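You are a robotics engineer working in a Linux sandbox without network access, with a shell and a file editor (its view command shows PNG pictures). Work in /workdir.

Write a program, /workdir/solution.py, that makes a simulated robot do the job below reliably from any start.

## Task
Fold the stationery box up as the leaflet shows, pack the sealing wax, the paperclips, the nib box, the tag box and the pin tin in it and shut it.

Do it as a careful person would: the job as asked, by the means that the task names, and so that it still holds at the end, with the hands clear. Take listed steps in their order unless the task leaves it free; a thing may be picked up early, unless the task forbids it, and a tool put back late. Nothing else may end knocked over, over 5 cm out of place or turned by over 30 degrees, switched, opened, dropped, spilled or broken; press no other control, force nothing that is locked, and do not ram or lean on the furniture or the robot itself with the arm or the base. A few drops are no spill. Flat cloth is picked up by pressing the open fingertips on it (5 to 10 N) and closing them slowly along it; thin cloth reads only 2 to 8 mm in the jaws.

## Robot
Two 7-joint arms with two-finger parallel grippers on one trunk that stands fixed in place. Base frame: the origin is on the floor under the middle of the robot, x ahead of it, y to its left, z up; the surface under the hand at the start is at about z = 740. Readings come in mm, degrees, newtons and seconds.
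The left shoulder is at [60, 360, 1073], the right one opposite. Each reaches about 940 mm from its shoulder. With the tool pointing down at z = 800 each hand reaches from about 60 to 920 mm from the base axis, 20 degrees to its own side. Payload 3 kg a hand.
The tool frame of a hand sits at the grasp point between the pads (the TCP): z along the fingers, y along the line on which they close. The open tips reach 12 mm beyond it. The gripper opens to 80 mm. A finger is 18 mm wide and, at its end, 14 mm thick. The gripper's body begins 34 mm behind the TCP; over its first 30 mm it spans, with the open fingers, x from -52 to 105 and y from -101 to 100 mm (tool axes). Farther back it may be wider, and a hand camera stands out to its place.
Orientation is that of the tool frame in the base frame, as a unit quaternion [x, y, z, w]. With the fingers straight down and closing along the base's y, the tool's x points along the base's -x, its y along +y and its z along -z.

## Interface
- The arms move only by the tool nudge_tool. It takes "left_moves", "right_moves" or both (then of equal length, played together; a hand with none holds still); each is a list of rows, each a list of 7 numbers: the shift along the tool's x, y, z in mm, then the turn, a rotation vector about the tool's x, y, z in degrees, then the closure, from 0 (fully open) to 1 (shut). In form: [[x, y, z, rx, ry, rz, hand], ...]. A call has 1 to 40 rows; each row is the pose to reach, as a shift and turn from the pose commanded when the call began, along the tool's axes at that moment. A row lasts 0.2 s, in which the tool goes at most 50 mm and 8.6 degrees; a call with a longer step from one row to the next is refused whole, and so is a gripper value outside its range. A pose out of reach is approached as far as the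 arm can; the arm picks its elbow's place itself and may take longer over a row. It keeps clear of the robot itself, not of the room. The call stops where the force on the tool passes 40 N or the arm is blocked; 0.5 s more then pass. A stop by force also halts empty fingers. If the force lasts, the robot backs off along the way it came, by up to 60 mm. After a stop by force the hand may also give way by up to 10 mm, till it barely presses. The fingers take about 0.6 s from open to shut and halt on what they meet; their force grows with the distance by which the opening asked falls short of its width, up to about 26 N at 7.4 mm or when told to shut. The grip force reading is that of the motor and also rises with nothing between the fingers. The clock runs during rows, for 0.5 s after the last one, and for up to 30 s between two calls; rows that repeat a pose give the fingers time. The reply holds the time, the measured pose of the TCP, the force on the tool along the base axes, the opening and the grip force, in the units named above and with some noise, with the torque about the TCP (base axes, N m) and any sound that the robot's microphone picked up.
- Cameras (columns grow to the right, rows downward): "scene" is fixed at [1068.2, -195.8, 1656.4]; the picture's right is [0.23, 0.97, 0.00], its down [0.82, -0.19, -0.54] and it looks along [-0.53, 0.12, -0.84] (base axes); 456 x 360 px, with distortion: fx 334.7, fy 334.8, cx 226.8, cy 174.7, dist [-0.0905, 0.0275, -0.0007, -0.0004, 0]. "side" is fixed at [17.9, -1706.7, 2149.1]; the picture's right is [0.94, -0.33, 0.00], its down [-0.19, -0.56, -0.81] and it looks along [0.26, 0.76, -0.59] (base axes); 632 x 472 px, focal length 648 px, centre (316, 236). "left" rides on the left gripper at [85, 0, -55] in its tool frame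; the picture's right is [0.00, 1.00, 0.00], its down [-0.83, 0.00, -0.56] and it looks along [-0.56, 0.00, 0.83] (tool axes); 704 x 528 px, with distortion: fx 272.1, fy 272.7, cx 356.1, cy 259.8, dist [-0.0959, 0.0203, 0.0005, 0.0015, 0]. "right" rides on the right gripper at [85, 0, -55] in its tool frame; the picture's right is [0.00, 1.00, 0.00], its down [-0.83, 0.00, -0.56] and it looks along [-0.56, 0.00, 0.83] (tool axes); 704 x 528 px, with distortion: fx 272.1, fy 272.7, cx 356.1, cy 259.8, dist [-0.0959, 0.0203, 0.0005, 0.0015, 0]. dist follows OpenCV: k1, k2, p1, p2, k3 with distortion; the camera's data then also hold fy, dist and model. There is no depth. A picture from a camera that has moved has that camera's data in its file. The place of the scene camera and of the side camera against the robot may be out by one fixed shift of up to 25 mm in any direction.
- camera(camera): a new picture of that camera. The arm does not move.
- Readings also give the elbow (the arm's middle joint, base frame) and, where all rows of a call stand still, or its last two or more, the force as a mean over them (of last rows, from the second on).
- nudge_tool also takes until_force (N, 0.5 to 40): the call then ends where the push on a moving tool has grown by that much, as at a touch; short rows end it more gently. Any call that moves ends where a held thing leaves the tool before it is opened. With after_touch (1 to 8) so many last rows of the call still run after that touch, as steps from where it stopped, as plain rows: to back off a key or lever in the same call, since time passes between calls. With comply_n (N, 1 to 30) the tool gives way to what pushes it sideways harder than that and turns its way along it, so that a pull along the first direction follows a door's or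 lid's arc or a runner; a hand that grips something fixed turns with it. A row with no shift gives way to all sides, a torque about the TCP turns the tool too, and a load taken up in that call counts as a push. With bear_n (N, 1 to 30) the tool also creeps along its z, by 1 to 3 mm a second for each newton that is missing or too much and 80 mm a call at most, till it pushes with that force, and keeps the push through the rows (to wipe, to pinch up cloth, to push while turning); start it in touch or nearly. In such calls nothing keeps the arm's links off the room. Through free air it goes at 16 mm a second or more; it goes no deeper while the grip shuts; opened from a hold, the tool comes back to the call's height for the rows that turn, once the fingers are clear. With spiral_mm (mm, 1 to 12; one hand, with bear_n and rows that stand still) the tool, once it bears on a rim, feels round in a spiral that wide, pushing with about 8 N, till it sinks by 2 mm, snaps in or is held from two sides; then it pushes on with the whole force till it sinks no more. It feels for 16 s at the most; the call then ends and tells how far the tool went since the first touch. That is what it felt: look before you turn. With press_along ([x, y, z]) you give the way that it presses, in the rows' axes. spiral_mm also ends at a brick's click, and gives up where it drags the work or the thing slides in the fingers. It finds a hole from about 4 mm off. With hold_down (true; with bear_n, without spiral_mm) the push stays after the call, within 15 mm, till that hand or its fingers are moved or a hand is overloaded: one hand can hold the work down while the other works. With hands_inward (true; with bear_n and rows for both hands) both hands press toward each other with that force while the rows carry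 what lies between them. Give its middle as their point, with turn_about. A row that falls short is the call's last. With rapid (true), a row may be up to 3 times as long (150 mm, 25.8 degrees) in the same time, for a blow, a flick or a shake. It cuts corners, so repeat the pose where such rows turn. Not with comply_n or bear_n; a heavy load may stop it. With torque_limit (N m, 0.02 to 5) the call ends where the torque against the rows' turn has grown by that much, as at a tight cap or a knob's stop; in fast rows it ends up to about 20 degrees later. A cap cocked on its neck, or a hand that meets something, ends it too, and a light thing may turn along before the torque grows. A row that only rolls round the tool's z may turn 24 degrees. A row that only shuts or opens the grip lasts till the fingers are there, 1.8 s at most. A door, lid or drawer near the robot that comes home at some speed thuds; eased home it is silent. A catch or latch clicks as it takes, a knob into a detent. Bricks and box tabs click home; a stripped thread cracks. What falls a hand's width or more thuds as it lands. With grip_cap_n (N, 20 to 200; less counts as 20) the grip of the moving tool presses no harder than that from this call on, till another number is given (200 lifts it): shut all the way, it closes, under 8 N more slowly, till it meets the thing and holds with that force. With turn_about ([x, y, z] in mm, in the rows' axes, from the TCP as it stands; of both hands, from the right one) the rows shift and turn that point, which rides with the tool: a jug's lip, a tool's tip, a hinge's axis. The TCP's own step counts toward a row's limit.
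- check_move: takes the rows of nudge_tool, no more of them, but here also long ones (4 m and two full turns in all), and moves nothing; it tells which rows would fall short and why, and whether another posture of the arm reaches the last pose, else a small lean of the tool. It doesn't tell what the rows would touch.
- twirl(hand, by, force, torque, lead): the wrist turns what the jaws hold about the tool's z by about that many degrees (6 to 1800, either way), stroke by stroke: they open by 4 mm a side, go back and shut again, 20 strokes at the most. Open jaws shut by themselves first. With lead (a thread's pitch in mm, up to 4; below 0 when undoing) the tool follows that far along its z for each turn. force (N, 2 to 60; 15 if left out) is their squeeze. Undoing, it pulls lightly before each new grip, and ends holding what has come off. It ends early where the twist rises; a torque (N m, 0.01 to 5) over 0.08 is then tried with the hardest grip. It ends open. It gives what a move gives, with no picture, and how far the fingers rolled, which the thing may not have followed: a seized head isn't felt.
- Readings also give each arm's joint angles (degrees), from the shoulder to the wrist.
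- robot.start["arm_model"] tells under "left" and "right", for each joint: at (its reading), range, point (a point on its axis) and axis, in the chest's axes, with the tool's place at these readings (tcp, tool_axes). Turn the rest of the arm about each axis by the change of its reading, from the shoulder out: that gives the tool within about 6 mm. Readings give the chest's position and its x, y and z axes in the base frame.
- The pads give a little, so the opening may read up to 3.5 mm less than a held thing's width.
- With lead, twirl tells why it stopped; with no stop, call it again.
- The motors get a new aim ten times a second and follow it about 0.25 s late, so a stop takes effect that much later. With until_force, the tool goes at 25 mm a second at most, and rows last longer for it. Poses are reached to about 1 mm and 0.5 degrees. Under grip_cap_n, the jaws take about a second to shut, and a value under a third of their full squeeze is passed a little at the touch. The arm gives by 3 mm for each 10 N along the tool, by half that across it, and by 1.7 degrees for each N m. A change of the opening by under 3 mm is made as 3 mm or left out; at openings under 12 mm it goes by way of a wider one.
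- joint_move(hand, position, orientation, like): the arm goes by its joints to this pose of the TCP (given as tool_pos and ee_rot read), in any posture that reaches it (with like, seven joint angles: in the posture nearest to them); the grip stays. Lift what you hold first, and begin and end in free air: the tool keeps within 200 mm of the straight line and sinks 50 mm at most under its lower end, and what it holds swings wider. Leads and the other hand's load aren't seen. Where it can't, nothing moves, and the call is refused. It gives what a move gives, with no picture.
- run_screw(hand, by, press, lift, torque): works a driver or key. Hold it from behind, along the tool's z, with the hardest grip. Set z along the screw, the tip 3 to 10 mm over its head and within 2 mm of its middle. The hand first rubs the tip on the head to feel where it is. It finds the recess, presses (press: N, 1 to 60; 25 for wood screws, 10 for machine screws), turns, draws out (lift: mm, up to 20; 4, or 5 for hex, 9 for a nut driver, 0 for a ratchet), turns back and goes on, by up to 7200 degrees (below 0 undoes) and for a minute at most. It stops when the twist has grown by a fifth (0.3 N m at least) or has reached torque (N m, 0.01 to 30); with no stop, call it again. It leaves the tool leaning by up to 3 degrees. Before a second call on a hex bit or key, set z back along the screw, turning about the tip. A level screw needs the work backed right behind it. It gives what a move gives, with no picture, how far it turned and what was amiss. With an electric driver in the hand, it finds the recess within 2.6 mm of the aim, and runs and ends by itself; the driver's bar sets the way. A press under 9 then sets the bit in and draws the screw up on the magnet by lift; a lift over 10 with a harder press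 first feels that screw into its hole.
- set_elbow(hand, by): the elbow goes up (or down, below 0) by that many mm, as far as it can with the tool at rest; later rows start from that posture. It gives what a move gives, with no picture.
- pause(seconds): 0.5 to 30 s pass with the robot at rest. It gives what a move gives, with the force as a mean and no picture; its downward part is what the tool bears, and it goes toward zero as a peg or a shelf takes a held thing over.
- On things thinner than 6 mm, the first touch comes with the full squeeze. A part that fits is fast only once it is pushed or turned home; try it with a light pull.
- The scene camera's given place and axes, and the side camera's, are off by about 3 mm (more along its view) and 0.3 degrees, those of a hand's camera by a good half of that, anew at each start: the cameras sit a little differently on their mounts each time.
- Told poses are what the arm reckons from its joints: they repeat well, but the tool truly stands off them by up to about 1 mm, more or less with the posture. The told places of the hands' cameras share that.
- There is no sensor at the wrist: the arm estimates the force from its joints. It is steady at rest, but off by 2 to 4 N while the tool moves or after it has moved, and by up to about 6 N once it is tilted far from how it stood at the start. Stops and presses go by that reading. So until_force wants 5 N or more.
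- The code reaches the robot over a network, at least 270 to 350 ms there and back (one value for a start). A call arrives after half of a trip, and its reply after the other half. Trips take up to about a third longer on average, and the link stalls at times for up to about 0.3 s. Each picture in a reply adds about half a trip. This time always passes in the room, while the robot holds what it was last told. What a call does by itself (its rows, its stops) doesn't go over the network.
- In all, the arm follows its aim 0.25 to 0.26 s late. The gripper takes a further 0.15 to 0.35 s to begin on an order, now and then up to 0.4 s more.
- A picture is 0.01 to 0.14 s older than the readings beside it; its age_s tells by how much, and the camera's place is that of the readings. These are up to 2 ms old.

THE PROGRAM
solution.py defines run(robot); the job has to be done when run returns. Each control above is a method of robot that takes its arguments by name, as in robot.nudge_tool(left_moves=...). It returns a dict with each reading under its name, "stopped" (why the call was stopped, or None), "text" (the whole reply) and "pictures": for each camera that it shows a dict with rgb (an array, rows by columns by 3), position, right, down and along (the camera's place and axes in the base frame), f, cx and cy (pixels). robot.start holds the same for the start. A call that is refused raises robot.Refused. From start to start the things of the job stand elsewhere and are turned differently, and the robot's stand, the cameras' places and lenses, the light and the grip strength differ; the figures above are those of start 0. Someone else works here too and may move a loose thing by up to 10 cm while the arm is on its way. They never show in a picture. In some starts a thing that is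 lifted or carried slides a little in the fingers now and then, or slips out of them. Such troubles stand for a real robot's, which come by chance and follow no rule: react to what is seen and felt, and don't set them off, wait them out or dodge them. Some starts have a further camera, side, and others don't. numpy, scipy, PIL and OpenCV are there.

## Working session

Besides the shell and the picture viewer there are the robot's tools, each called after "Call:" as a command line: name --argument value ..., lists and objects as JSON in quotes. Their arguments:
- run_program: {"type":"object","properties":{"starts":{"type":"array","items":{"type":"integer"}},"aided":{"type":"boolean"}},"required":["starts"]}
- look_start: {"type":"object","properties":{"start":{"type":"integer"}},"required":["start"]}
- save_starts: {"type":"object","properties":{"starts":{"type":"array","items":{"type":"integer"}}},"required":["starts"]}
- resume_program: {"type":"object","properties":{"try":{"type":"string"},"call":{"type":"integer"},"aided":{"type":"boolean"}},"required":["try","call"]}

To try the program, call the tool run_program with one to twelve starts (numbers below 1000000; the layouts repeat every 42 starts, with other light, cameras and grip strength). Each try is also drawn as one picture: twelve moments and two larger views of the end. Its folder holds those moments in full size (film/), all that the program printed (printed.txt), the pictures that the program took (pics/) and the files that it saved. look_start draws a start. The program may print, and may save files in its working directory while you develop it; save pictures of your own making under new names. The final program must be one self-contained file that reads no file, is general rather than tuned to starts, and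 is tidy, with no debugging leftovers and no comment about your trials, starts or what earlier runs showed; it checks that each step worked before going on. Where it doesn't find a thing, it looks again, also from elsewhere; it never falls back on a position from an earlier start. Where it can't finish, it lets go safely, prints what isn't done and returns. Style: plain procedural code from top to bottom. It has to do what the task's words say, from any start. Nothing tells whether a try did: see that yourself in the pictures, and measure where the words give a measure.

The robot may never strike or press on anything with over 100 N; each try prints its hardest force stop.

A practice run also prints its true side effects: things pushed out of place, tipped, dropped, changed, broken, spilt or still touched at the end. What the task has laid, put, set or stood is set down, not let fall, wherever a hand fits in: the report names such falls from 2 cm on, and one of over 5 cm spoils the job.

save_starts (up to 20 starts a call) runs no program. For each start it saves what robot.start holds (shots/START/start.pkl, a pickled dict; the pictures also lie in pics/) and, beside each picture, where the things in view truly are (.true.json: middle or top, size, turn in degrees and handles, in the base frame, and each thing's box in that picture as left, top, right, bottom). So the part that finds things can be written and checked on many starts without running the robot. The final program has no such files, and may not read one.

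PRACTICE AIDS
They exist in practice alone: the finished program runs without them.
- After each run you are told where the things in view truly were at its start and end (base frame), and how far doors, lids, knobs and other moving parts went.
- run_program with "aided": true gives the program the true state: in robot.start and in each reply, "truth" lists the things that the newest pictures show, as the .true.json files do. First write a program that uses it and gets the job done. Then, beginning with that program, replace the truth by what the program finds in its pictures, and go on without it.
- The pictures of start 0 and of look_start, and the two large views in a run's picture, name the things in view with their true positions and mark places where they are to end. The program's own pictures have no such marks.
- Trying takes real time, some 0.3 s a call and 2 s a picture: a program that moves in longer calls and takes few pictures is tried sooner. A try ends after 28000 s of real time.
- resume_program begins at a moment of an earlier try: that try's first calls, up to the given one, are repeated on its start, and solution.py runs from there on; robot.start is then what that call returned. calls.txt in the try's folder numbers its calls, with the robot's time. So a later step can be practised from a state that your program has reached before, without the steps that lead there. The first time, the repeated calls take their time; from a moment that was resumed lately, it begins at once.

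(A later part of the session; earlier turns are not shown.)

View /workdir/runs/100_start229/film.png

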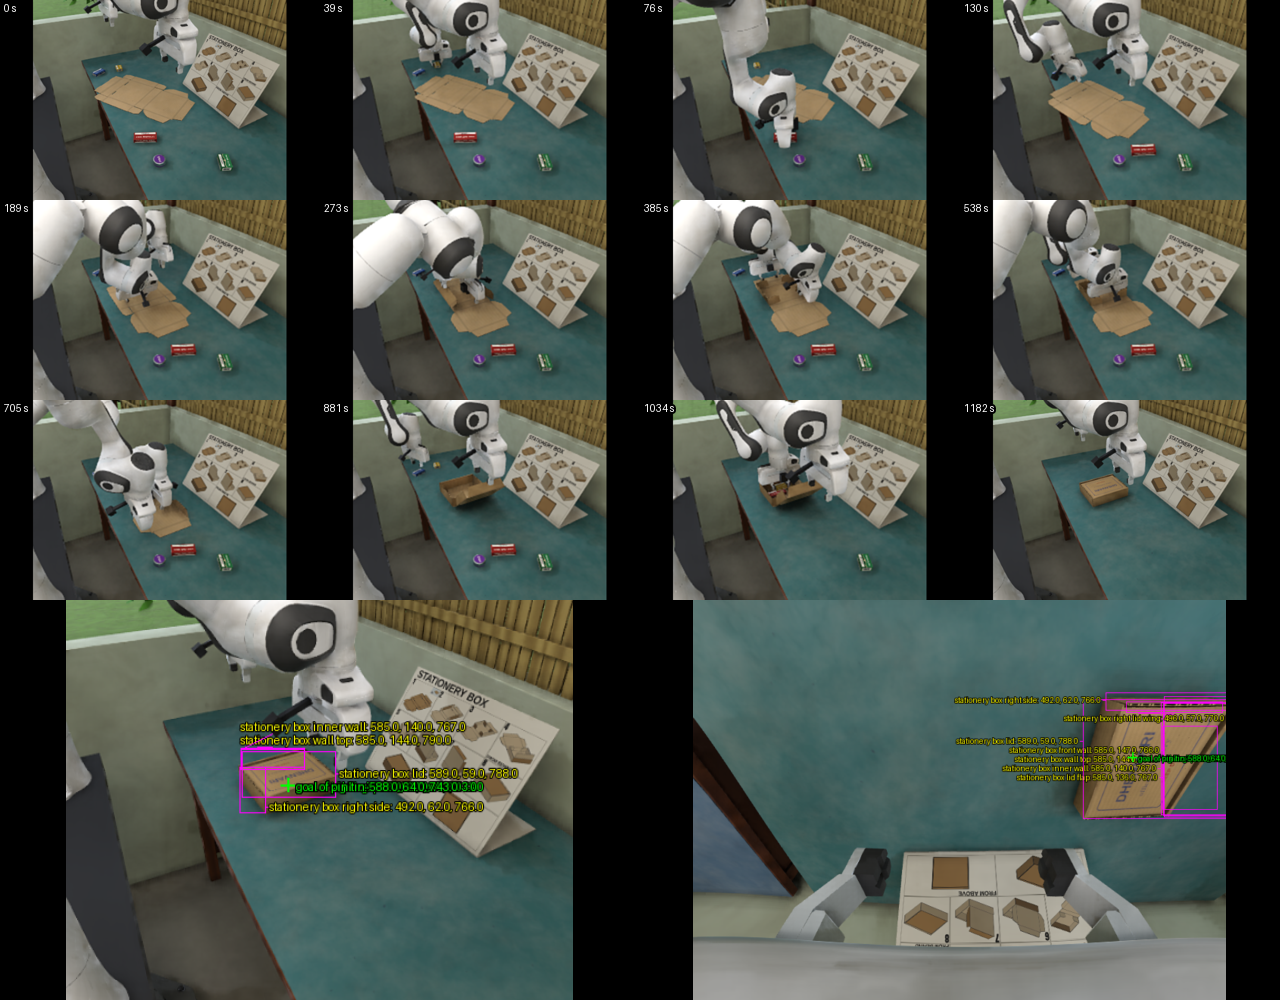

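```bash
cd /workdir; cp solution.py solution_100.py; cp -r src src_100; ls runs/100_start229; grep -n -i "stop\|limit" runs/100_start229/calls.txt | head; head -5 runs/100_start229/calls.txt | cut -c1-300
```

```text
calls.txt
film
film.png
pics
printed.txt
solution.py
1 0.9 s nudge_tool
2 3.2 s nudge_tool
3 3.7 s camera
4 4.3 s camera
5 8.7 s nudge_tool
```

```bash
cd /workdir; ./build.py; cat brief.sh; cat dev.py | head -120
```

```text
#!/bin/bash
for d in $(ls -d /workdir/runs/* | sort -V | tail -${1:-1}); do echo "## $d"; grep -E "${2:-^   [!~]|MARK|Trying|broke off|Stopped|Error|Refused|HELD|MISSING|folded,|failed}" $d/log.txt | sed -e 's/approached as far as the arm can//' -e 's/; the commanded pose.*//' -e 's/ \[[-0-9 ]*\] \[[-0-9 ]*\]$//' | cut -c1-170 | awk '/^MARK/{printf "%s:%s ",$2,substr($4,1,5);m=1;next}{if(m)print "";m=0;print}'; echo; done


# ======================= practice-only hooks
import pickle, base64, time, sys, traceback
np.set_printoptions(suppress=True,linewidth=200,formatter={'float_kind':lambda x:f'{x:.1f}'})
D=SimpleNamespace(thing={},n=0,truth={},fresh={},looks=[],states={},pics=[],taken=0)
def print(*a):
    with open('log.txt','a') as f: f.write(' '.join(map(str,a))+'\n')
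KNOWN={'stops so far'}|{h+k for h in SIDE_OF for k in('_tool_pos','_ee_rot','_force','_still pressing with','_mean force','_moment','_grip_width','_grip_force','_joint angles','_elbow'," joints allow a turn about the tool's z of")}|{'t','chest position','chest axes'}
NAMES={'left side':'side-','right side':'side+','left front ear':'front ear-','right front ear':'front ear+','left back ear':'back ear-','right back ear':'back ear+','front wall':'front','wall top':'roll','inner wall':'inner','back wall':'back','lid':'lid','lid flap':'flap','left lid wing':'wing-','right lid wing':'wing+'}
def short(k): return {'front ear+':'fe+','front ear-':'fe-','back ear+':'be+','back ear-':'be-'}.get(k,k)
def fmt(s): return ' '.join(f'{short(k)}={v:.0f}' if k not in('x','y','yaw','z') else f'{v:.1f}' for k,v in s.items())
def true_state(tr):
    tr={t['name'].replace('stationery box ',''):t for t in tr.values()}; s={}
    if 'stationery box' in tr:
        c=np.array(tr['stationery box']['centre'][:2]); P={'back wall':(0,81.5),'front wall':(0,-81.5),'left side':(-96.5,0),'right side':(96.5,0)}
        a=np.array([(0,0)]+[P[n] for n in P if n in tr],float); b=np.array([c]+[tr[n]['pivot'][:2] for n in P if n in tr],float); a0=a-a.mean(0);b0=b-b.mean(0)
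        yaw=np.degrees(np.arctan2((a0[:,0]*b0[:,1]-a0[:,1]*b0[:,0]).sum(),(a0*b0).sum())) if len(a)>2 else tr['stationery box']['yaw']
        c=b.mean(0)-turn(UP,yaw)[:2,:2]@a.mean(0); s={'x':c[0],'y':c[1],'yaw':yaw}
        if tr['stationery box']['tilt']: s['tilt']=tr['stationery box']['tilt']
    s.update({NAMES[n]:tr[n]['now'] for n in NAMES if n in tr}); return s
class Proxy:
    def __init__(s,r): s.r=r; s.start=r.start; s.Refused=r.Refused; s.last={}
    def __getattr__(s,name):
        def call(**k):
            r=getattr(s.r,name)(**k); D.n+=1
            tr={t['name']:t for t in r.get('truth') or []}; D.truth.update(tr)
            if name=='camera': D.fresh.update(tr); D.pics.append(D.taken); D.taken+=1; return r
            if name=='check_move': return r
            D.fresh=dict(tr); D.pics=[]
            with open('joints.txt','a') as f: f.write(f"{D.n} {[r[h+k_] for k_ in('_joint angles','_elbow','_tool_pos') for h in SIDE_OF]}\n")
            fr=[f for f in traceback.extract_stack()[:-1] if f.name not in('move','move_both','call','<genexpr>')][-2:]
            line=f"  {D.n} {r['t']:.0f}s {'>'.join(f.name for f in fr)}"
            for h in SIDE_OF:
                f=np.array(r[h+'_force'])
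                if (h+'_moves' in k or name=='pause' or np.linalg.norm(f)>32) and hasattr(job,'box'):
                    o,A=frame_of(job.box); R=Rotation.from_quat(r[h+'_ee_rot']).as_matrix()
                    line+=f" |{h[0]} {A.T@(r[h+'_tool_pos']+12*R[:,2]-o)} F{np.round(A.T@f).astype(int)}"+(f" w{r[h+'_grip_width']:.0f}" if r[h+'_grip_width']>1 else '')+(f" g{r[h+'_grip_force']:.0f}" if fr[-1].name=='set_width' else '')
            st=true_state(tr); ch={k_:v for k_,v in st.items() if abs(v-s.last.get(k_,0))>=1.5}
            if {'x','y','yaw'}&set(ch): ch={**{k_:st[k_] for k_ in('x','y','yaw')},**ch}
            s.last.update(ch); print(line,'|',fmt(ch))
            for n in THINGS:
                if n not in tr: continue
                c=np.array(tr[n]['centre']); h=min(SIDE_OF,key=lambda h:np.linalg.norm(c-r[h+'_tool_pos'])); R=Rotation.from_quat(r[h+'_ee_rot']).as_matrix()
                held=np.linalg.norm(c-r[h+'_tool_pos'])<40 and r[h+'_grip_force']>8 and r[h+'_grip_width']>10
                now=np.array([*(R.T@(c-r[h+'_tool_pos']) if held else c-[0,0,TABLE]),tr[n]['tilt']]); was=D.thing.get(n)
                if was and was[0]==held and abs(now-was[1]).max()<2.5: continue
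                if was: print('   ~' if was[0]==held else '   =',D.n,n,'held' if held else 'free',now,*(['was',was[1]] if was[0]==held else []))
                D.thing[n]=held,now
            extra=[l for l in r['text'].split('\n') if l.split(':')[0] not in KNOWN]
            if extra: print('   !',D.n,[e[:230] for e in extra])
            return r
        return call
def wrap(name):
    def deco(f):
        g=globals()[name]; globals()[name]=lambda *a,**k:f(g,*a,**k)
    return deco
@wrap('take_view')
def _(g,hand):
    v=g(hand); v.k=D.taken-1; v.w=measured(hand).width; return v
def keep(kind,views,**k):
    D.looks.append(dict(kind=kind,n=D.n,pics=[v.k for v in views],widths=[v.w for v in views],truth=dict(D.fresh),tint=job.table_tint,mount=job.mount,**k)); pickle.dump(D.looks,open('looks.pkl','wb'))
@wrap('measure_box')
def _(g,views,expected=None,*a):
    before=dict(job.box); st=true_state(D.fresh); t=time.process_time()
    keep('box',views,before=before,expected=expected,true=st)
    try: r=g(views,expected,*a)
    except Trouble as e:
        print('LOOK failed',e); r=None
        if not USE_TRUTH: raise
    keys=['x','y','yaw',*(expected or {})]
    err={k:(job.box[k]-st[k]+180)%360-180 for k in keys if k in st and k in job.box}
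    print(f"LOOK {D.n} {fmt({k:job.box.get(k,0) for k in keys})}"+(f" ERR {fmt(err)}" if err else ''),f'{time.process_time()-t:.1f}s')
    if USE_TRUTH: job.box={**job.box,**(expected or {}),**{k:v for k,v in st.items() if k!='tilt' and(abs(v)>3 or k in job.box)}}
    return r
@wrap('find_things')
def _(g,views,names,tumbled=False):
    keep('things',views,names=list(names),box=dict(job.box),things=dict(job.things),tumbled=tumbled)
    old={n:dict(s) for n,s in job.things.items()}; t0=time.process_time(); r=g(views,names,tumbled); o=[]
    for n in names:
        if n in r: o.append(n+' MISSING'); continue
        s=job.things[n]; t=D.fresh.get(n); c,A=frame_of(s); tilt=np.degrees(np.arccos(min(abs(A[2,2]),1)))
        e=t and np.array([*(c-t['centre']),tilt-min(t['tilt'],180-t['tilt'])])
        if tumbled or n not in old or np.hypot(s['x']-old[n]['x'],s['y']-old[n]['y'])>6 or (t and abs(e).max()>4): o.append(f"{n} {in_box(c)} yaw{(s['yaw']-job.box['yaw'])%180:.0f} tilt{tilt:.0f}"+(f' err{e}' if t else ''))
    if o: print('SEEN' if tumbled else 'THINGS',D.n,'; '.join(o),f'{time.process_time()-t0:.1f}s')
    return r
@wrap('look_down')
def _(g,*a,**k):
    r=g(*a,**k); mark('down'); return r
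for _n in ('pack','put_aside','shove'):
    @wrap(_n)
    def _(g,hand,name,*a,_n=_n):
        print('DO',D.n,_n,hand,name,in_box(frame_of(job.things[name])[0])); return g(hand,name,*a)
def mark(tag):
    print('MARK',D.n,f"{job.reply['t']:.0f}s",tag,*[np.round(job.reply[h+'_joint angles']).astype(int)[[0,2,4]] for h in SIDE_OF])
    D.states[D.n]={k:(np.float16(v) if isinstance(v,np.ndarray) and v.size>1000 and v.dtype!=bool else v) for k,v in vars(job).items() if k not in('robot','reply','aim')}
    D.states[D.n]['aim']={h:tuple(p) for h,p in job.aim.items()}
    D.states[D.n]=pickle.loads(pickle.dumps(D.states[D.n]))
    pickle.dump(D.states,open('states.pkl','wb'))
@wrap('look_from_home')
def _(g,*a,**k):
    r=g(*a,**k); mark([f.name for f in traceback.extract_stack()][-3]); return r
_run=run
def run(robot):
    try:
        if RESUME is None and 'main' not in globals(): return _run(Proxy(robot))
        p=Proxy(robot)
        if RESUME:
            import zlib
            D.n,st=pickle.loads(zlib.decompress(base64.b64decode(RESUME)))
            if 'left_tool_pos' not in p.start: p.start=p.pause(seconds=.5)
            for n_,s_ in st['things'].items(): s_['z']=max(s_['z'],THINGS[n_][2]/2)
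        begin(p)
        if RESUME:
            vars(job).update({k:(np.float64(v) if isinstance(v,np.ndarray) and v.dtype==np.float16 else v) for k,v in st.items()}); job.aim={h:Pose(*v) for h,v in job.aim.items()}
        main()
    except Exception: print(traceback.format_exc())
```

Call:
run_program --starts '[229,241,226]' --aided true

```text
start 229: the program ran to its end; ended at 725 s after 307 calls; force stops 3, the hardest at 40 N; side effects: none; picture: runs/101_start229/film.png
truly, at the start (base frame, mm): stationery box middle [538.0, 103.0, 741.0], turned -148.0 degrees; sealing wax middle [459.0, -236.0, 749.0], turned 155.0 degrees; stationery box inside top [539.0, 102.0, 743.0], turned -148.0 degrees; paperclips middle [653.0, -477.0, 750.0], turned -116.0 degrees; nib box middle [564.0, 382.0, 749.0], turned -99.0 degrees; tag box middle [438.0, 386.0, 749.0], turned -154.0 degrees; pin tin middle [454.0, -364.0, 750.0], turned 80.0 degrees; stationery box right lid wing middle [556.0, -133.0, 741.0], turned to 0.0 degrees (shut 90.0, open 0.0); stationery box wall top middle [468.0, 216.0, 741.0], turned to -0.0 degrees (shut 90.0, open 0.0); stationery box inner wall middle [453.0, 239.0, 741.0], turned to 0.0 degrees (shut 90.0, open 0.0); stationery box front wall middle [482.0, 193.0, 741.0], turned to -0.0 degrees (shut 90.0, open 0.0); stationery box left front ear middle [583.0, 259.0, 741.0], turned to -0.0 degrees (shut 90.0, open 0.0); stationery box lid flap middle [699.0, -152.0, 741.0], turned to 0.0 degrees (shut 90.0, open 0.0); stationery box lid middle [648.0, -71.0, 741.0], turned to 0.0 degrees (shut 90.0, open 0.0); stationery box left side middle [641.0, 168.0, 741.0], turned to 0.0 degrees (shut 90.0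, open 0.0); stationery box right back ear middle [493.0, -50.0, 741.0], turned to 0.0 degrees (shut 90.0, open 0.0)
truly, at the end (base frame, mm): stationery box middle [577.0, 64.0, 742.0], turned -179.0 degrees; sealing wax middle [556.0, -360.0, 749.0], turned 155.0 degrees; stationery box inside top [577.0, 63.0, 743.0], turned -179.0 degrees; paperclips middle [653.0, -477.0, 750.0], turned -116.0 degrees; nib box middle [565.0, 426.0, 749.0], turned -99.0 degrees; tag box middle [438.0, 386.0, 749.0], turned -154.0 degrees; pin tin middle [454.0, -364.0, 750.0], turned 80.0 degrees; stationery box right front ear middle [507.0, 143.0, 767.0], turned to 86.7 degrees (shut 90.0, open 0.0); stationery box inner wall middle [574.0, 224.0, 742.0], turned to -0.0 degrees (shut 90.0, open 0.0); stationery box lid flap middle [582.0, -238.0, 742.0], turned to 0.0 degrees (shut 90.0, open 0.0); stationery box wall top middle [574.0, 198.0, 742.0], turned to 0.0 degrees (shut 90.0, open 0.0); stationery box front wall middle [575.0, 170.0, 742.0], turned to 0.0 degrees (shut 90.0, open 0.0); stationery box left front ear middle [644.0, 145.0, 767.0], turned to 87.6 degrees (shut 90.0, open 0.0); stationery box lid middle [580.0, -142.0, 741.0], turned to -0.0 degrees (shut 90.0, open 0.0); stationery box right lid wing middle [470.0, -147.0, 742.0], turned to 0.0 degrees (shut 90.0, open 0.0); stationery box right side middle [479.0, 63.0, 766.0], turned to 87.0 degrees (shut 90.0, open 0.0)
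truly, parts that move: stationery box right lid wing turns from 90 (shut) to 0 (open) degrees: 0 at the start, 0 to 0 on the way, 0 at the end; stationery box wall top turns from 90 (shut) to 0 (open) degrees: -0 at the start, -0.1 to -0 on the way, 0 at the end; stationery box inner wall turns from 90 (shut) to 0 (open) degrees: 0 at the start, 0 to 0.1 on the way, -0 at the end; stationery box front wall turns from 90 (shut) to 0 (open) degrees: -0 at the start, -0 to 0.5 on the way, 0 at the end; stationery box left front ear turns from 90 (shut) to 0 (open) degrees: -0 at the start, -34.5 to 150.1 on the way, 87.6 at the end; stationery box lid flap turns from 90 (shut) to 0 (open) degrees: 0 at the start, 0 to 0 on the way, 0 at the end; stationery box lid turns from 90 (shut) to 0 (open) degrees: 0 at the start, 0 to 0.1 on the way, -0 at the end; stationery box left side turns from 90 (shut) to 0 (open) degrees: 0 at the start, 0 to 148.3 on the way, 87.1 at the end

start 241: the program ran to its end; ended at 2138 s after 976 calls; force stops 2, the hardest at 40 N; side effects: none; picture: runs/101_start241/film.png
truly, at the start (base frame, mm): stationery box middle [651.0, 188.0, 741.0], turned 17.0 degrees; sealing wax middle [679.0, -73.0, 749.0], turned -175.0 degrees; stationery box inside top [650.0, 190.0, 743.0], turned 17.0 degrees; paperclips middle [658.0, -276.0, 750.0], turned -33.0 degrees; nib box middle [526.0, 644.0, 749.0], turned 95.0 degrees; tag box middle [806.0, 616.0, 749.0], turned -107.0 degrees; pin tin middle [707.0, -153.0, 750.0], turned 166.0 degrees; stationery box left lid wing middle [484.0, 356.0, 741.0], turned to 0.0 degrees (shut 90.0, open 0.0); stationery box lid middle [591.0, 385.0, 741.0], turned to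 0.0 degrees (shut 90.0, open 0.0); stationery box inner wall middle [698.0, 35.0, 741.0], turned to 0.0 degrees (shut 90.0, open 0.0); stationery box left back ear middle [505.0, 253.0, 741.0], turned to 0.0 degrees (shut 90.0, open 0.0); stationery box lid flap middle [563.0, 477.0, 741.0], turned to 0.0 degrees (shut 90.0, open 0.0); stationery box back wall middle [620.0, 289.0, 741.0], turned to -0.0 degrees (shut 90.0, open 0.0); stationery box wall top middle [690.0, 61.0, 741.0], turned to -0.0 degrees (shut 90.0, open 0.0); stationery box left front ear middle [567.0, 50.0, 741.0], turned to -0.0 degrees (shut 90.0, open 0.0); stationery box front wall middle [682.0, 87.0, 741.0], turned to -0.0 degrees (shut 90.0, open 0.0)
truly, at the end (base frame, mm): stationery box middle [672.0, -68.0, 741.0], turned 2.0 degrees; sealing wax middle [634.0, -68.0, 752.0], turned -178.0 degrees; stationery box inside top [672.0, -66.0, 743.0], turned 2.0 degrees; paperclips middle [635.0, -24.0, 753.0], turned 2.0 degrees; nib box middle [636.0, -111.0, 752.0], turned 2.0 degrees; tag box middle [717.0, -93.0, 752.0], turned -88.0 degrees; pin tin middle [713.0, -23.0, 753.0], turned 86.0 degrees; stationery box left front ear middle [606.0, -148.0, 766.0], turned to 89.6 degrees (shut 90.0, open 0.0); stationery box wall top middle [674.0, -147.0, 790.0], turned to 79.8 degrees (shut 90.0, open 0.0); stationery box lid flap middle [674.0, -138.0, 771.0], turned to 87.4 degrees (shut 90.0, open 0.0); stationery box front wall middle [674.0, -150.0, 766.0], turned to 89.5 degrees (shut 90.0, open 0.0); stationery box inner wall middle [674.0, -143.0, 767.0], turned to 99.2 degrees (shut 90.0, open 0.0); stationery box left lid wing middle [579.0, -67.0, 772.0], turned to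 89.6 degrees (shut 90.0, open 0.0); stationery box left side middle [575.0, -71.0, 766.0], turned to 89.7 degrees (shut 90.0, open 0.0); stationery box lid middle [671.0, -61.0, 790.0], turned to 92.2 degrees (shut 90.0, open 0.0); stationery box right front ear middle [741.0, -145.0, 766.0], turned to 89.6 degrees (shut 90.0, open 0.0)
truly, parts that move: stationery box left lid wing turns from 90 (shut) to 0 (open) degrees: 0 at the start, 0 to 160.9 on the way, 89.6 at the end; stationery box lid turns from 90 (shut) to 0 (open) degrees: 0 at the start, 0 to 92.2 on the way, 92.2 at the end; stationery box inner wall turns from 90 (shut) to 0 (open) degrees: 0 at the start, -0.4 to 111.3 on the way, 99.2 at the end; stationery box left back ear turns from 90 (shut) to 0 (open) degrees: 0 at the start, -30.7 to 150.1 on the way, 88.2 at the end; stationery box lid flap turns from 90 (shut) to 0 (open) degrees: 0 at the start, 0 to 135.4 on the way, 87.4 at the end; stationery box back wall turns from 90 (shut) to 0 (open) degrees: -0 at the start, -0.3 to 90.5 on the way, 87.3 at the end; stationery box wall top turns from 90 (shut) to 0 (open) degrees: -0 at the start, -0.1 to 98.5 on the way, 79.8 at the end; stationery box left front ear turns from 90 (shut) to 0 (open) degrees: -0 at the start, -25.9 to 150 on the way, 89.6 at the end

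start 226: the program ran to its end; ended at 1396 s after 667 calls; force stops 0; side effects: none; picture: runs/101_start226/film.png
truly, at the start (base frame, mm): stationery box middle [671.0, 16.0, 741.0], turned 34.0 degrees; sealing wax middle [604.0, -256.0, 749.0], turned -28.0 degrees; stationery box inside top [670.0, 17.0, 743.0], turned 34.0 degrees; paperclips middle [765.0, -215.0, 750.0], turned -136.0 degrees; nib box middle [553.0, 460.0, 749.0], turned -23.0 degrees; tag box middle [812.0, 426.0, 749.0], turned 121.0 degrees; pin tin middle [573.0, -407.0, 750.0], turned -109.0 degrees; stationery box right lid wing middle [647.0, 251.0, 741.0], turned to 0.0 degrees (shut 90.0, open 0.0); stationery box lid middle [557.0, 187.0, 741.0], turned to 0.0 degrees (shut 90.0, open 0.0); stationery box lid flap middle [503.0, 267.0, 741.0], turned to 0.0 degrees (shut 90.0, open 0.0); stationery box right back ear middle [713.0, 170.0, 741.0], turned to 0.0 degrees (shut 90.0, open 0.0); stationery box back wall middle [612.0, 104.0, 741.0], turned to -0.0 degrees (shut 90.0, open 0.0); stationery box left front ear middle [630.0, -141.0, 741.0], turned to -0.0 degrees (shut 90.0, open 0.0); stationery box left lid wing middle [463.0, 129.0, 741.0], turned to 0.0 degrees (shut 90.0, open 0.0); stationery box left side middle [570.0, -51.0, 741.0], turned to 0.0 degrees (shut 90.0, open 0.0); stationery box left back ear middle [512.0, 36.0, 741.0], turned to 0.0 degrees (shut 90.0, open 0.0)
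truly, at the end (base frame, mm): stationery box middle [618.0, -71.0, 741.0], turned 0.0 degrees; sealing wax middle [581.0, -72.0, 752.0], turned 1.0 degrees; stationery box inside top [618.0, -70.0, 743.0], turned 0.0 degrees; paperclips middle [582.0, -26.0, 753.0], turned -180.0 degrees; nib box middle [582.0, -113.0, 752.0], turned 1.0 degrees; tag box middle [663.0, -96.0, 752.0], turned 91.0 degrees; pin tin middle [659.0, -29.0, 753.0], turned -68.0 degrees; stationery box wall top middle [618.0, -150.0, 790.0], turned to 80.2 degrees (shut 90.0, open 0.0); stationery box left front ear middle [551.0, -150.0, 766.0], turned to 89.6 degrees (shut 90.0, open 0.0); stationery box lid flap middle [618.0, -142.0, 773.0], turned to 88.0 degrees (shut 90.0, open 0.0); stationery box front wall middle [618.0, -153.0, 766.0], turned to 89.5 degrees (shut 90.0, open 0.0); stationery box inner wall middle [618.0, -146.0, 767.0], turned to 98.8 degrees (shut 90.0, open 0.0); stationery box lid middle [618.0, -64.0, 791.0], turned to 91.4 degrees (shut 90.0, open 0.0); stationery box left lid wing middle [526.0, -68.0, 773.0], turned to 89.6 degrees (shut 90.0, open 0.0); stationery box left side middle [521.0, -72.0, 766.0], turned to 90.0 degrees (shut 90.0, open 0.0); stationery box right front ear middle [686.0, -149.0, 766.0], turned to 89.6 degrees (shut 90.0, open 0.0)
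truly, parts that move: stationery box right lid wing turns from 90 (shut) to 0 (open) degrees: 0 at the start, 0 to 158 on the way, 92.8 at the end; stationery box lid turns from 90 (shut) to 0 (open) degrees: 0 at the start, 0 to 92 on the way, 91.4 at the end; stationery box lid flap turns from 90 (shut) to 0 (open) degrees: 0 at the start, 0 to 133.3 on the way, 88 at the end; stationery box right back ear turns from 90 (shut) to 0 (open) degrees: 0 at the start, -43.9 to 148.1 on the way, 86.6 at the end; stationery box back wall turns from 90 (shut) to 0 (open) degrees: -0 at the start, -0.1 to 90.5 on the way, 87.3 at the end; stationery box left front ear turns from 90 (shut) to 0 (open) degrees: -0 at the start, -25.3 to 145.3 on the way, 89.6 at the end; stationery box left lid wing turns from 90 (shut) to 0 (open) degrees: 0 at the start, 0 to 159.5 on the way, 89.6 at the end; stationery box left side turns from 90 (shut) to 0 (open) degrees: 0 at the start, 0 to 146.6 on the way, 90 at the end
```

```bash
cd /workdir; ./brief.sh 3; grep -n "" runs/101_start229/log.txt | tail -75 | cut -c1-190
```

```text
## /workdir/runs/101_start226
29:down 50:down 
THINGS 63 tag box MISSING 0.4s
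74:place 
THINGS 84 tag box MISSING 0.5s
95:place 
THINGS 105 tag box MISSING 0.5s
116:place 
THINGS 126 tag box MISSING 0.4s
137:place 
THINGS 148 tag box MISSING 0.5s
159:place 
THINGS 182 tag box MISSING 0.5s
193:fold 
THINGS 216 tag box MISSING 0.5s
228:fold 247:down 
THINGS 267 tag box MISSING 0.4s
278:fold 
THINGS 295 tag box MISSING 0.4s
306:fold 
THINGS 335 tag box MISSING 0.5s
346:fold 
   ! 359 ['stopped in row 1 (right hand): the held thing left the tool
   ! 365 ['heard: click, click']
THINGS 370 tag box MISSING 0.4s
382:fold 
THINGS 405 tag box MISSING 0.4s
416:fold 435:down 
THINGS 460 tag box MISSING 0.4s
471:fold 
THINGS 494 tag box MISSING 0.5s
505:fold 
THINGS 530 tag box MISSING 0.5s
541:fold 560:down 579:down 598:down 617:down 636:down 642:shut_ 
   ~ 656 paperclips free [581.0 -26.0 13.0 0.0] was [582.0 -23.0 13.0 0.0]
   ~ 656 tag box free [663.0 -96.0 12.0 0.0] was [665.0 -92.0 12.0 0.0]
   ~ 656 pin tin free [658.0 -29.0 13.0 0.0] was [659.0 -26.0 13.0 0.0]
The box is folded, packed and shut.

## /workdir/runs/101_start229
29:down 50:down 63:place 73:place 84:place 94:place 105:place 128:fold 151:fold 168:fold 185:fold 213:fold 
   ! 229 ['stopped in row 6 (right hand): the force on the tool passed its limit at 40 N (the readings are from after the stop)
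A step broke off: stopped in row 6 (right hand): the force on the tool passed its limit at 40 N (the readings are from after the stop)
234:fold 263:fold 
   ! 279 ['stopped in row 6 (right hand): the force on the tool passed its limit at 40 N (the readings are from after the stop)
A step broke off: stopped in row 6 (right hand): the force on the tool passed its limit at 40 N (the readings are from after the stop)
284:fold 
   ! 300 ['stopped in row 6 (right hand): the force on the tool passed its limit at 40 N (the readings are from after the stop)
A step broke off: stopped in row 6 (right hand): the force on the tool passed its limit at 40 N (the readings are from after the stop)
305:fold 
Stopped, because the front panel does not stay folded. Not done: folding the box, packing it, shutting it.

## /workdir/runs/101_start241
29:down 50:down 71:down 
THINGS 84 nib box MISSING; tag box [284.1 574.0 9.0] yaw62 tilt0 err[3.4 4.5 0.0 0.0] 0.4s
95:place 
THINGS 105 nib box MISSING 0.4s
116:place 
THINGS 127 nib box MISSING; tag box [202.9 672.9 9.0] yaw69 tilt0 err[3.3 4.0 0.0 0.0] 0.4s
138:place 
THINGS 148 nib box MISSING 0.4s
159:place 
THINGS 170 nib box MISSING; tag box [169.8 687.2 9.0] yaw72 tilt0 err[3.2 4.8 0.0 0.0] 0.4s
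182:place 
THINGS 205 nib box MISSING; tag box [154.4 692.9 9.0] yaw74 tilt0 err[3.3 4.6 0.0 0.0] 0.5s
216:fold 
THINGS 239 nib box MISSING; tag box [159.7 691.0 9.0] yaw73 tilt0 err[3.5 4.8 0.0 0.0] 0.4s
250:fold 269:down 
   ~ 282 paperclips free [788.0 -325.0 10.0 0.0] was [795.0 -320.0 10.0 0.0]
THINGS 289 paperclips [125.5 -254.3 10.0] yaw144 tilt0 err[1.8 0.3 0.0 0.0]; nib box MISSING; tag box [159.8 690.3 9.0] yaw73 tilt0 err[3.4 4.4 0.0 0.0] 0.4s
300:fold 
THINGS 318 nib box MISSING; tag box [157.2 690.8 9.0] yaw73 tilt0 err[3.2 4.4 0.0 0.0] 0.5s
329:fold 
   ! 345 ['stopped in row 6 (left hand): the force on the tool passed its limit at 40 N (the readings are from after the stop)
A step broke off: stopped in row 6 (left hand): the force on the tool passed its limit at 40 N (the readings are from after the stop)
THINGS 350 nib box MISSING 0.4s
361:fold 
THINGS 391 nib box MISSING; tag box [156.7 688.1 9.0] yaw73 tilt0 err[3.5 4.3 0.0 0.0] 0.5s
402:fold 
   ! 420 ['stopped in row 3 (left hand): the force on the tool passed its limit at 40 N (the readings are from after the stop)
A step broke off: stopped in row 3 (left hand): the force on the tool passed its limit at 40 N (the readings are from after the stop)
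THINGS 427 nib box MISSING 0.4s
438:fold 
   ! 452 ['stopped in row 1 (right hand): the held thing left the tool
   ! 458 ['heard: click, click']
THINGS 464 nib box MISSING; tag box [154.1 685.9 9.0] yaw72 tilt0 err[2.7 4.0 0.0 0.0] 0.4s
475:fold 
THINGS 498 nib box MISSING 0.4s
509:fold 
THINGS 533 nib box MISSING 0.4s
544:fold 
THINGS 567 nib box MISSING; tag box [158.6 682.6 9.0] yaw72 tilt0 err[3.4 5.8 0.0 0.0] 0.4s
578:fold 
THINGS 603 nib box MISSING; tag box [160.6 682.2 9.0] yaw72 tilt0 err[3.8 5.4 0.0 0.0] 0.4s
614:fold 633:down 652:down 671:down 
   ! 681 ["stopped in row 11 (right hand): the force on the tool changed by as much as was asked
   ! 682 ["stopped in row 4 (right hand): the force on the tool changed by as much as was asked
690:down 709:down 
   ! 719 ["stopped in row 11 (right hand): the force on the tool changed by as much as was asked
   ! 720 ["stopped in row 5 (right hand): the force on the tool changed by as much as was asked
728:down 747:down 
   ! 757 ["stopped in row 10 (right hand): the force on the tool changed by as much as was asked
   ! 758 ["stopped in row 5 (right hand): the force on the tool changed by as much as was asked
766:down 785:down 
   ! 795 ["stopped in row 11 (right hand): the force on the tool changed by as much as was asked
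   ! 796 ["stopped in row 5 (right hand): the force on the tool changed by as much as was asked
804:down 823:down 
   ! 833 ["stopped in row 11 (right hand): the force on the tool changed by as much as was asked
   ! 834 ["stopped in row 4 (right hand): the force on the tool changed by as much as was asked
842:down 861:down 880:down 899:down 
A step broke off: the nib box has moved.
907:down 926:down 945:down 950:shut_ 
The box is folded, packed and shut.

218:MARK 234 546s fold [ 1 14  1] [15  0  0]
219:  235 553s raise_front_wall>hover |l [-12.5 -193.0 87.8] F[-1 -1  1] |r [-0.2 50.6 88.0] F[-1  2 -1] w80 | 
220:LOOK 237 573.0 68.9 -178.7 ERR 0.4 -2.1 0.2 0.3s
221:  238 557s raise_front_wall>press |r [-0.5 49.3 8.7] F[0 0 1] w80 | 
222:  239 560s raise_front_wall>press |r [-0.6 49.2 4.9] F[ 4  2 19] w80 | 
223:  240 561s raise_front_wall>press |r [-0.8 49.2 4.8] F[ 5  3 23] w80 | 
224:  241 564s raise_front_wall>square_sides |l [-131.9 -62.0 36.5] F[ 0 -1  1] | 
225:  242 567s raise_front_wall>square_sides |l [-112.2 -61.6 36.8] F[-1 -1  2] | side-=89
226:  243 570s raise_front_wall>square_sides |l [-131.8 -62.3 83.8] F[ 0 -1 -1] | side-=87
227:  244 574s raise_front_wall>square_sides |l [131.8 -60.9 36.3] F[-1  1  1] | 
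228:  245 576s raise_front_wall>square_sides |l [112.1 -61.6 35.7] F[1 0 0] | 
229:  246 578s raise_front_wall>square_sides |l [132.2 -61.5 83.6] F[1 0 0] | 
230:  247 581s attempt>raise_front_wall |l [-13.4 -192.3 69.1] F[-1  0  1] | 
231:  248 583s lift_edge>reach_edge |l [-13.9 -198.1 11.6] F[0 0 2] | 
232:  249 585s lift_edge>reach_edge |l [-12.5 -198.3 4.4] F[ 0 -1  2] | 
233:  250 587s raise_front_wall>lift_edge |l [-13.3 -191.5 4.6] F[ -1 -14   2] | 574.4 70.0 -178.9
234:  251 591s raise_front_wall>lift_edge |l [-13.1 -161.5 49.4] F[ 0 -1  0] | 
235:  252 592s raise_front_wall>lift_edge |l [-13.1 -172.1 59.9] F[-1  0  0] | 
236:LOOK 254 574.9 68.3 -178.5 roll=9 ERR 0.5 -1.7 0.4 roll=9 0.6s
237:  255 597s attempt>raise_front_wall |l [-0.0 -195.9 9.6] F[ 0 -1  0] | 
238:  256 606s attempt>raise_front_wall |l [0.4 -79.2 76.3] F[ 1 -2  1] | 
239:  257 611s attempt>raise_front_wall |l [0.3 -50.8 34.4] F[-1  0  2] | 
240:  258 614s raise_front_wall>wait |l [0.3 -50.6 34.6] F[-1  0  2] |r [-0.3 49.0 4.8] F[ 0  2 21] w80 | 
241:  259 617s attempt>raise_front_wall |l [-0.3 -70.2 110.0] F[2 0 1] | 
242:  260 622s look_from_home>go_home |l [30.3 -162.0 253.3] F[ 0 -1  1] w80 |r [41.5 297.6 252.9] F[ 0  0 -1] w80 | 
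243:  261 623s look_from_home>go_home |l [30.3 -162.0 253.3] F[ 0 -1  1] w80 |r [41.5 297.4 252.9] F[ 0  0 -1] w80 | 
244:LOOK 263 572.4 69.7 -178.7 front=-4 roll=13 inner=0 ERR -1.3 -0.5 -0.0 front=-4 roll=13 inner=0 0.8s
245:MARK 263 623s fold [-15  30   3] [14  1  0]
246:  264 630s raise_front_wall>hover |l [-13.3 -193.1 88.5] F[-1  0  0] |r [-1.2 50.3 88.1] F[0 1 1] w80 | 
247:LOOK 266 574.7 68.4 -178.7 ERR 1.1 -1.8 0.2 0.3s
248:  267 633s raise_front_wall>press |r [0.0 50.8 8.7] F[1 0 0] w80 | 
249:  268 636s raise_front_wall>press |r [-0.9 49.6 4.7] F[ 6  4 19] w80 | 
250:  269 638s raise_front_wall>press |r [-1.1 49.5 4.7] F[ 7  5 23] w80 | 
251:  270 641s raise_front_wall>square_sides |l [-130.9 -62.2 35.8] F[-1 -1  2] | 
252:  271 644s raise_front_wall>square_sides |l [-112.2 -62.4 35.5] F[-3 -1  0] | side-=89
253:  272 646s raise_front_wall>square_sides |l [-131.1 -61.8 83.4] F[ 0 -1  0] | side-=87
254:  273 650s raise_front_wall>square_sides |l [132.5 -61.7 36.0] F[ 1 -1  1] | 
255:  274 653s raise_front_wall>square_sides |l [112.9 -62.2 35.5] F[0 0 2] | 
256:  275 655s raise_front_wall>square_sides |l [132.3 -62.0 83.4] F[ 0 -1 -1] | 
257:  276 658s attempt>raise_front_wall |l [-13.0 -192.3 68.7] F[ 0 -1  0] | 
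258:  277 660s lift_edge>reach_edge |l [-13.2 -198.9 13.9] F[0 1 0] | 
259:  278 662s lift_edge>reach_edge |l [-13.4 -198.8 5.6] F[-1 -1  2] | 
260:  279 664s raise_front_wall>lift_edge |l [-14.3 -191.9 5.1] F[-1 -1  1] | 575.4 68.0 -178.9
261:   ! 279 ['stopped in row 6 (right hand): the force on the tool passed its limit at 40 N (the readings are from after the stop); the commanded pose is now the measured one']
262:  280 666s lift_edge>wait |l [-14.2 -192.5 5.0] F[-2 -1  1] |r [-2.7 49.7 5.3] F[0 0 2] w80 | 
263:A step broke off: stopped in row 6 (right hand): the force on the tool passed its limit at 40 N (the readings are from after the stop); the commanded pose is now the measured one.
264:  281 671s look_from_home>go_home |l [30.2 -162.9 252.8] F[ 1 -1  0] w80 |r [42.0 298.4 251.3] F[ 0  0 -1] w80 | 
265:  282 672s look_from_home>go_home |l [30.1 -162.9 252.7] F[ 0 -1  0] w80 |r [42.0 298.3 251.2] F[ 0  0 -1] w80 | 
266:LOOK 284 574.4 66.8 -178.8 front=0 roll=2 inner=3 ERR -1.3 -1.0 0.1 front=-0 roll=2 inner=3 0.8s
267:MARK 284 672s fold [-11  26   2] [13  2  0]
268:  285 678s raise_front_wall>hover |l [-13.4 -191.7 87.9] F[-1 -1  1] |r [-0.8 49.8 88.6] F[ 0  1 -1] w80 | 
269:LOOK 287 575.7 65.6 -178.7 ERR 0.1 -2.0 0.3 0.3s
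270:  288 682s raise_front_wall>press |r [-0.7 50.2 9.2] F[0 1 0] w80 | 
271:  289 685s raise_front_wall>press |r [-0.3 49.6 4.8] F[ 4  3 20] w80 | 
272:  290 686s raise_front_wall>press |r [-0.4 49.5 4.9] F[ 5  4 22] w80 | 
273:  291 690s raise_front_wall>square_sides |l [-130.9 -61.4 37.0] F[ 0 -1  2] | 
274:  292 693s raise_front_wall>square_sides |l [-111.4 -61.6 37.3] F[-1  0  0] | side-=90
275:  293 695s raise_front_wall>square_sides |l [-130.9 -62.0 84.3] F[-1 -1  0] | side-=87
276:  294 699s raise_front_wall>square_sides |l [132.8 -62.5 36.6] F[-1  0  1] | 
277:  295 702s raise_front_wall>square_sides |l [113.0 -62.0 36.5] F[ 1 -1  1] | 
278:  296 704s raise_front_wall>square_sides |l [132.8 -62.5 83.4] F[0 0 1] | 
279:  297 706s attempt>raise_front_wall |l [-13.2 -192.6 69.9] F[2 0 1] | 
280:  298 708s lift_edge>reach_edge |l [-13.2 -198.7 13.0] F[-1 -1  2] | 
281:  299 710s lift_edge>reach_edge |l [-13.4 -197.8 5.1] F[-1  0  1] | 
282:  300 712s raise_front_wall>lift_edge |l [-14.0 -191.1 4.6] F[ 0 -1  0] | 576.6 64.4 -179.0
283:   ! 300 ['stopped in row 6 (right hand): the force on the tool passed its limit at 40 N (the readings are from after the stop); the commanded pose is now the measured one']
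284:  301 714s lift_edge>wait |l [-14.0 -191.4 4.6] F[ 0 -1  0] |r [-1.3 50.5 5.3] F[0 0 0] w80 | 
285:A step broke off: stopped in row 6 (right hand): the force on the tool passed its limit at 40 N (the readings are from after the stop); the commanded pose is now the measured one.
286:  302 719s look_from_home>go_home |l [31.1 -165.2 252.7] F[-1 -1  2] w80 |r [41.2 294.9 252.5] F[ 0  0 -2] w80 | 
287:  303 720s look_from_home>go_home |l [31.3 -165.1 252.8] F[-1 -1  1] w80 |r [41.1 294.8 252.5] F[ 0  0 -1] w80 | 
288:LOOK 305 575.3 64.0 -178.8 front=-6 roll=16 inner=0 ERR -1.3 -0.3 0.3 front=-6 roll=16 inner=0 0.7s
289:MARK 305 720s fold [-6 21  2] [12  3  0]
290:Stopped, because the front panel does not stay folded. Not done: folding the box, packing it, shutting it.
291:  306 724s run>go_home |l [31.6 -167.4 252.8] F[-1 -1  0] w80 |r [41.2 292.6 253.6] F[ 0  0 -2] w80 | 
292:  307 725s run>go_home |l [31.7 -167.4 252.7] F[-1 -1  1] w80 |r [41.3 292.6 253.6] F[ 0  0 -1] w80 | 
```

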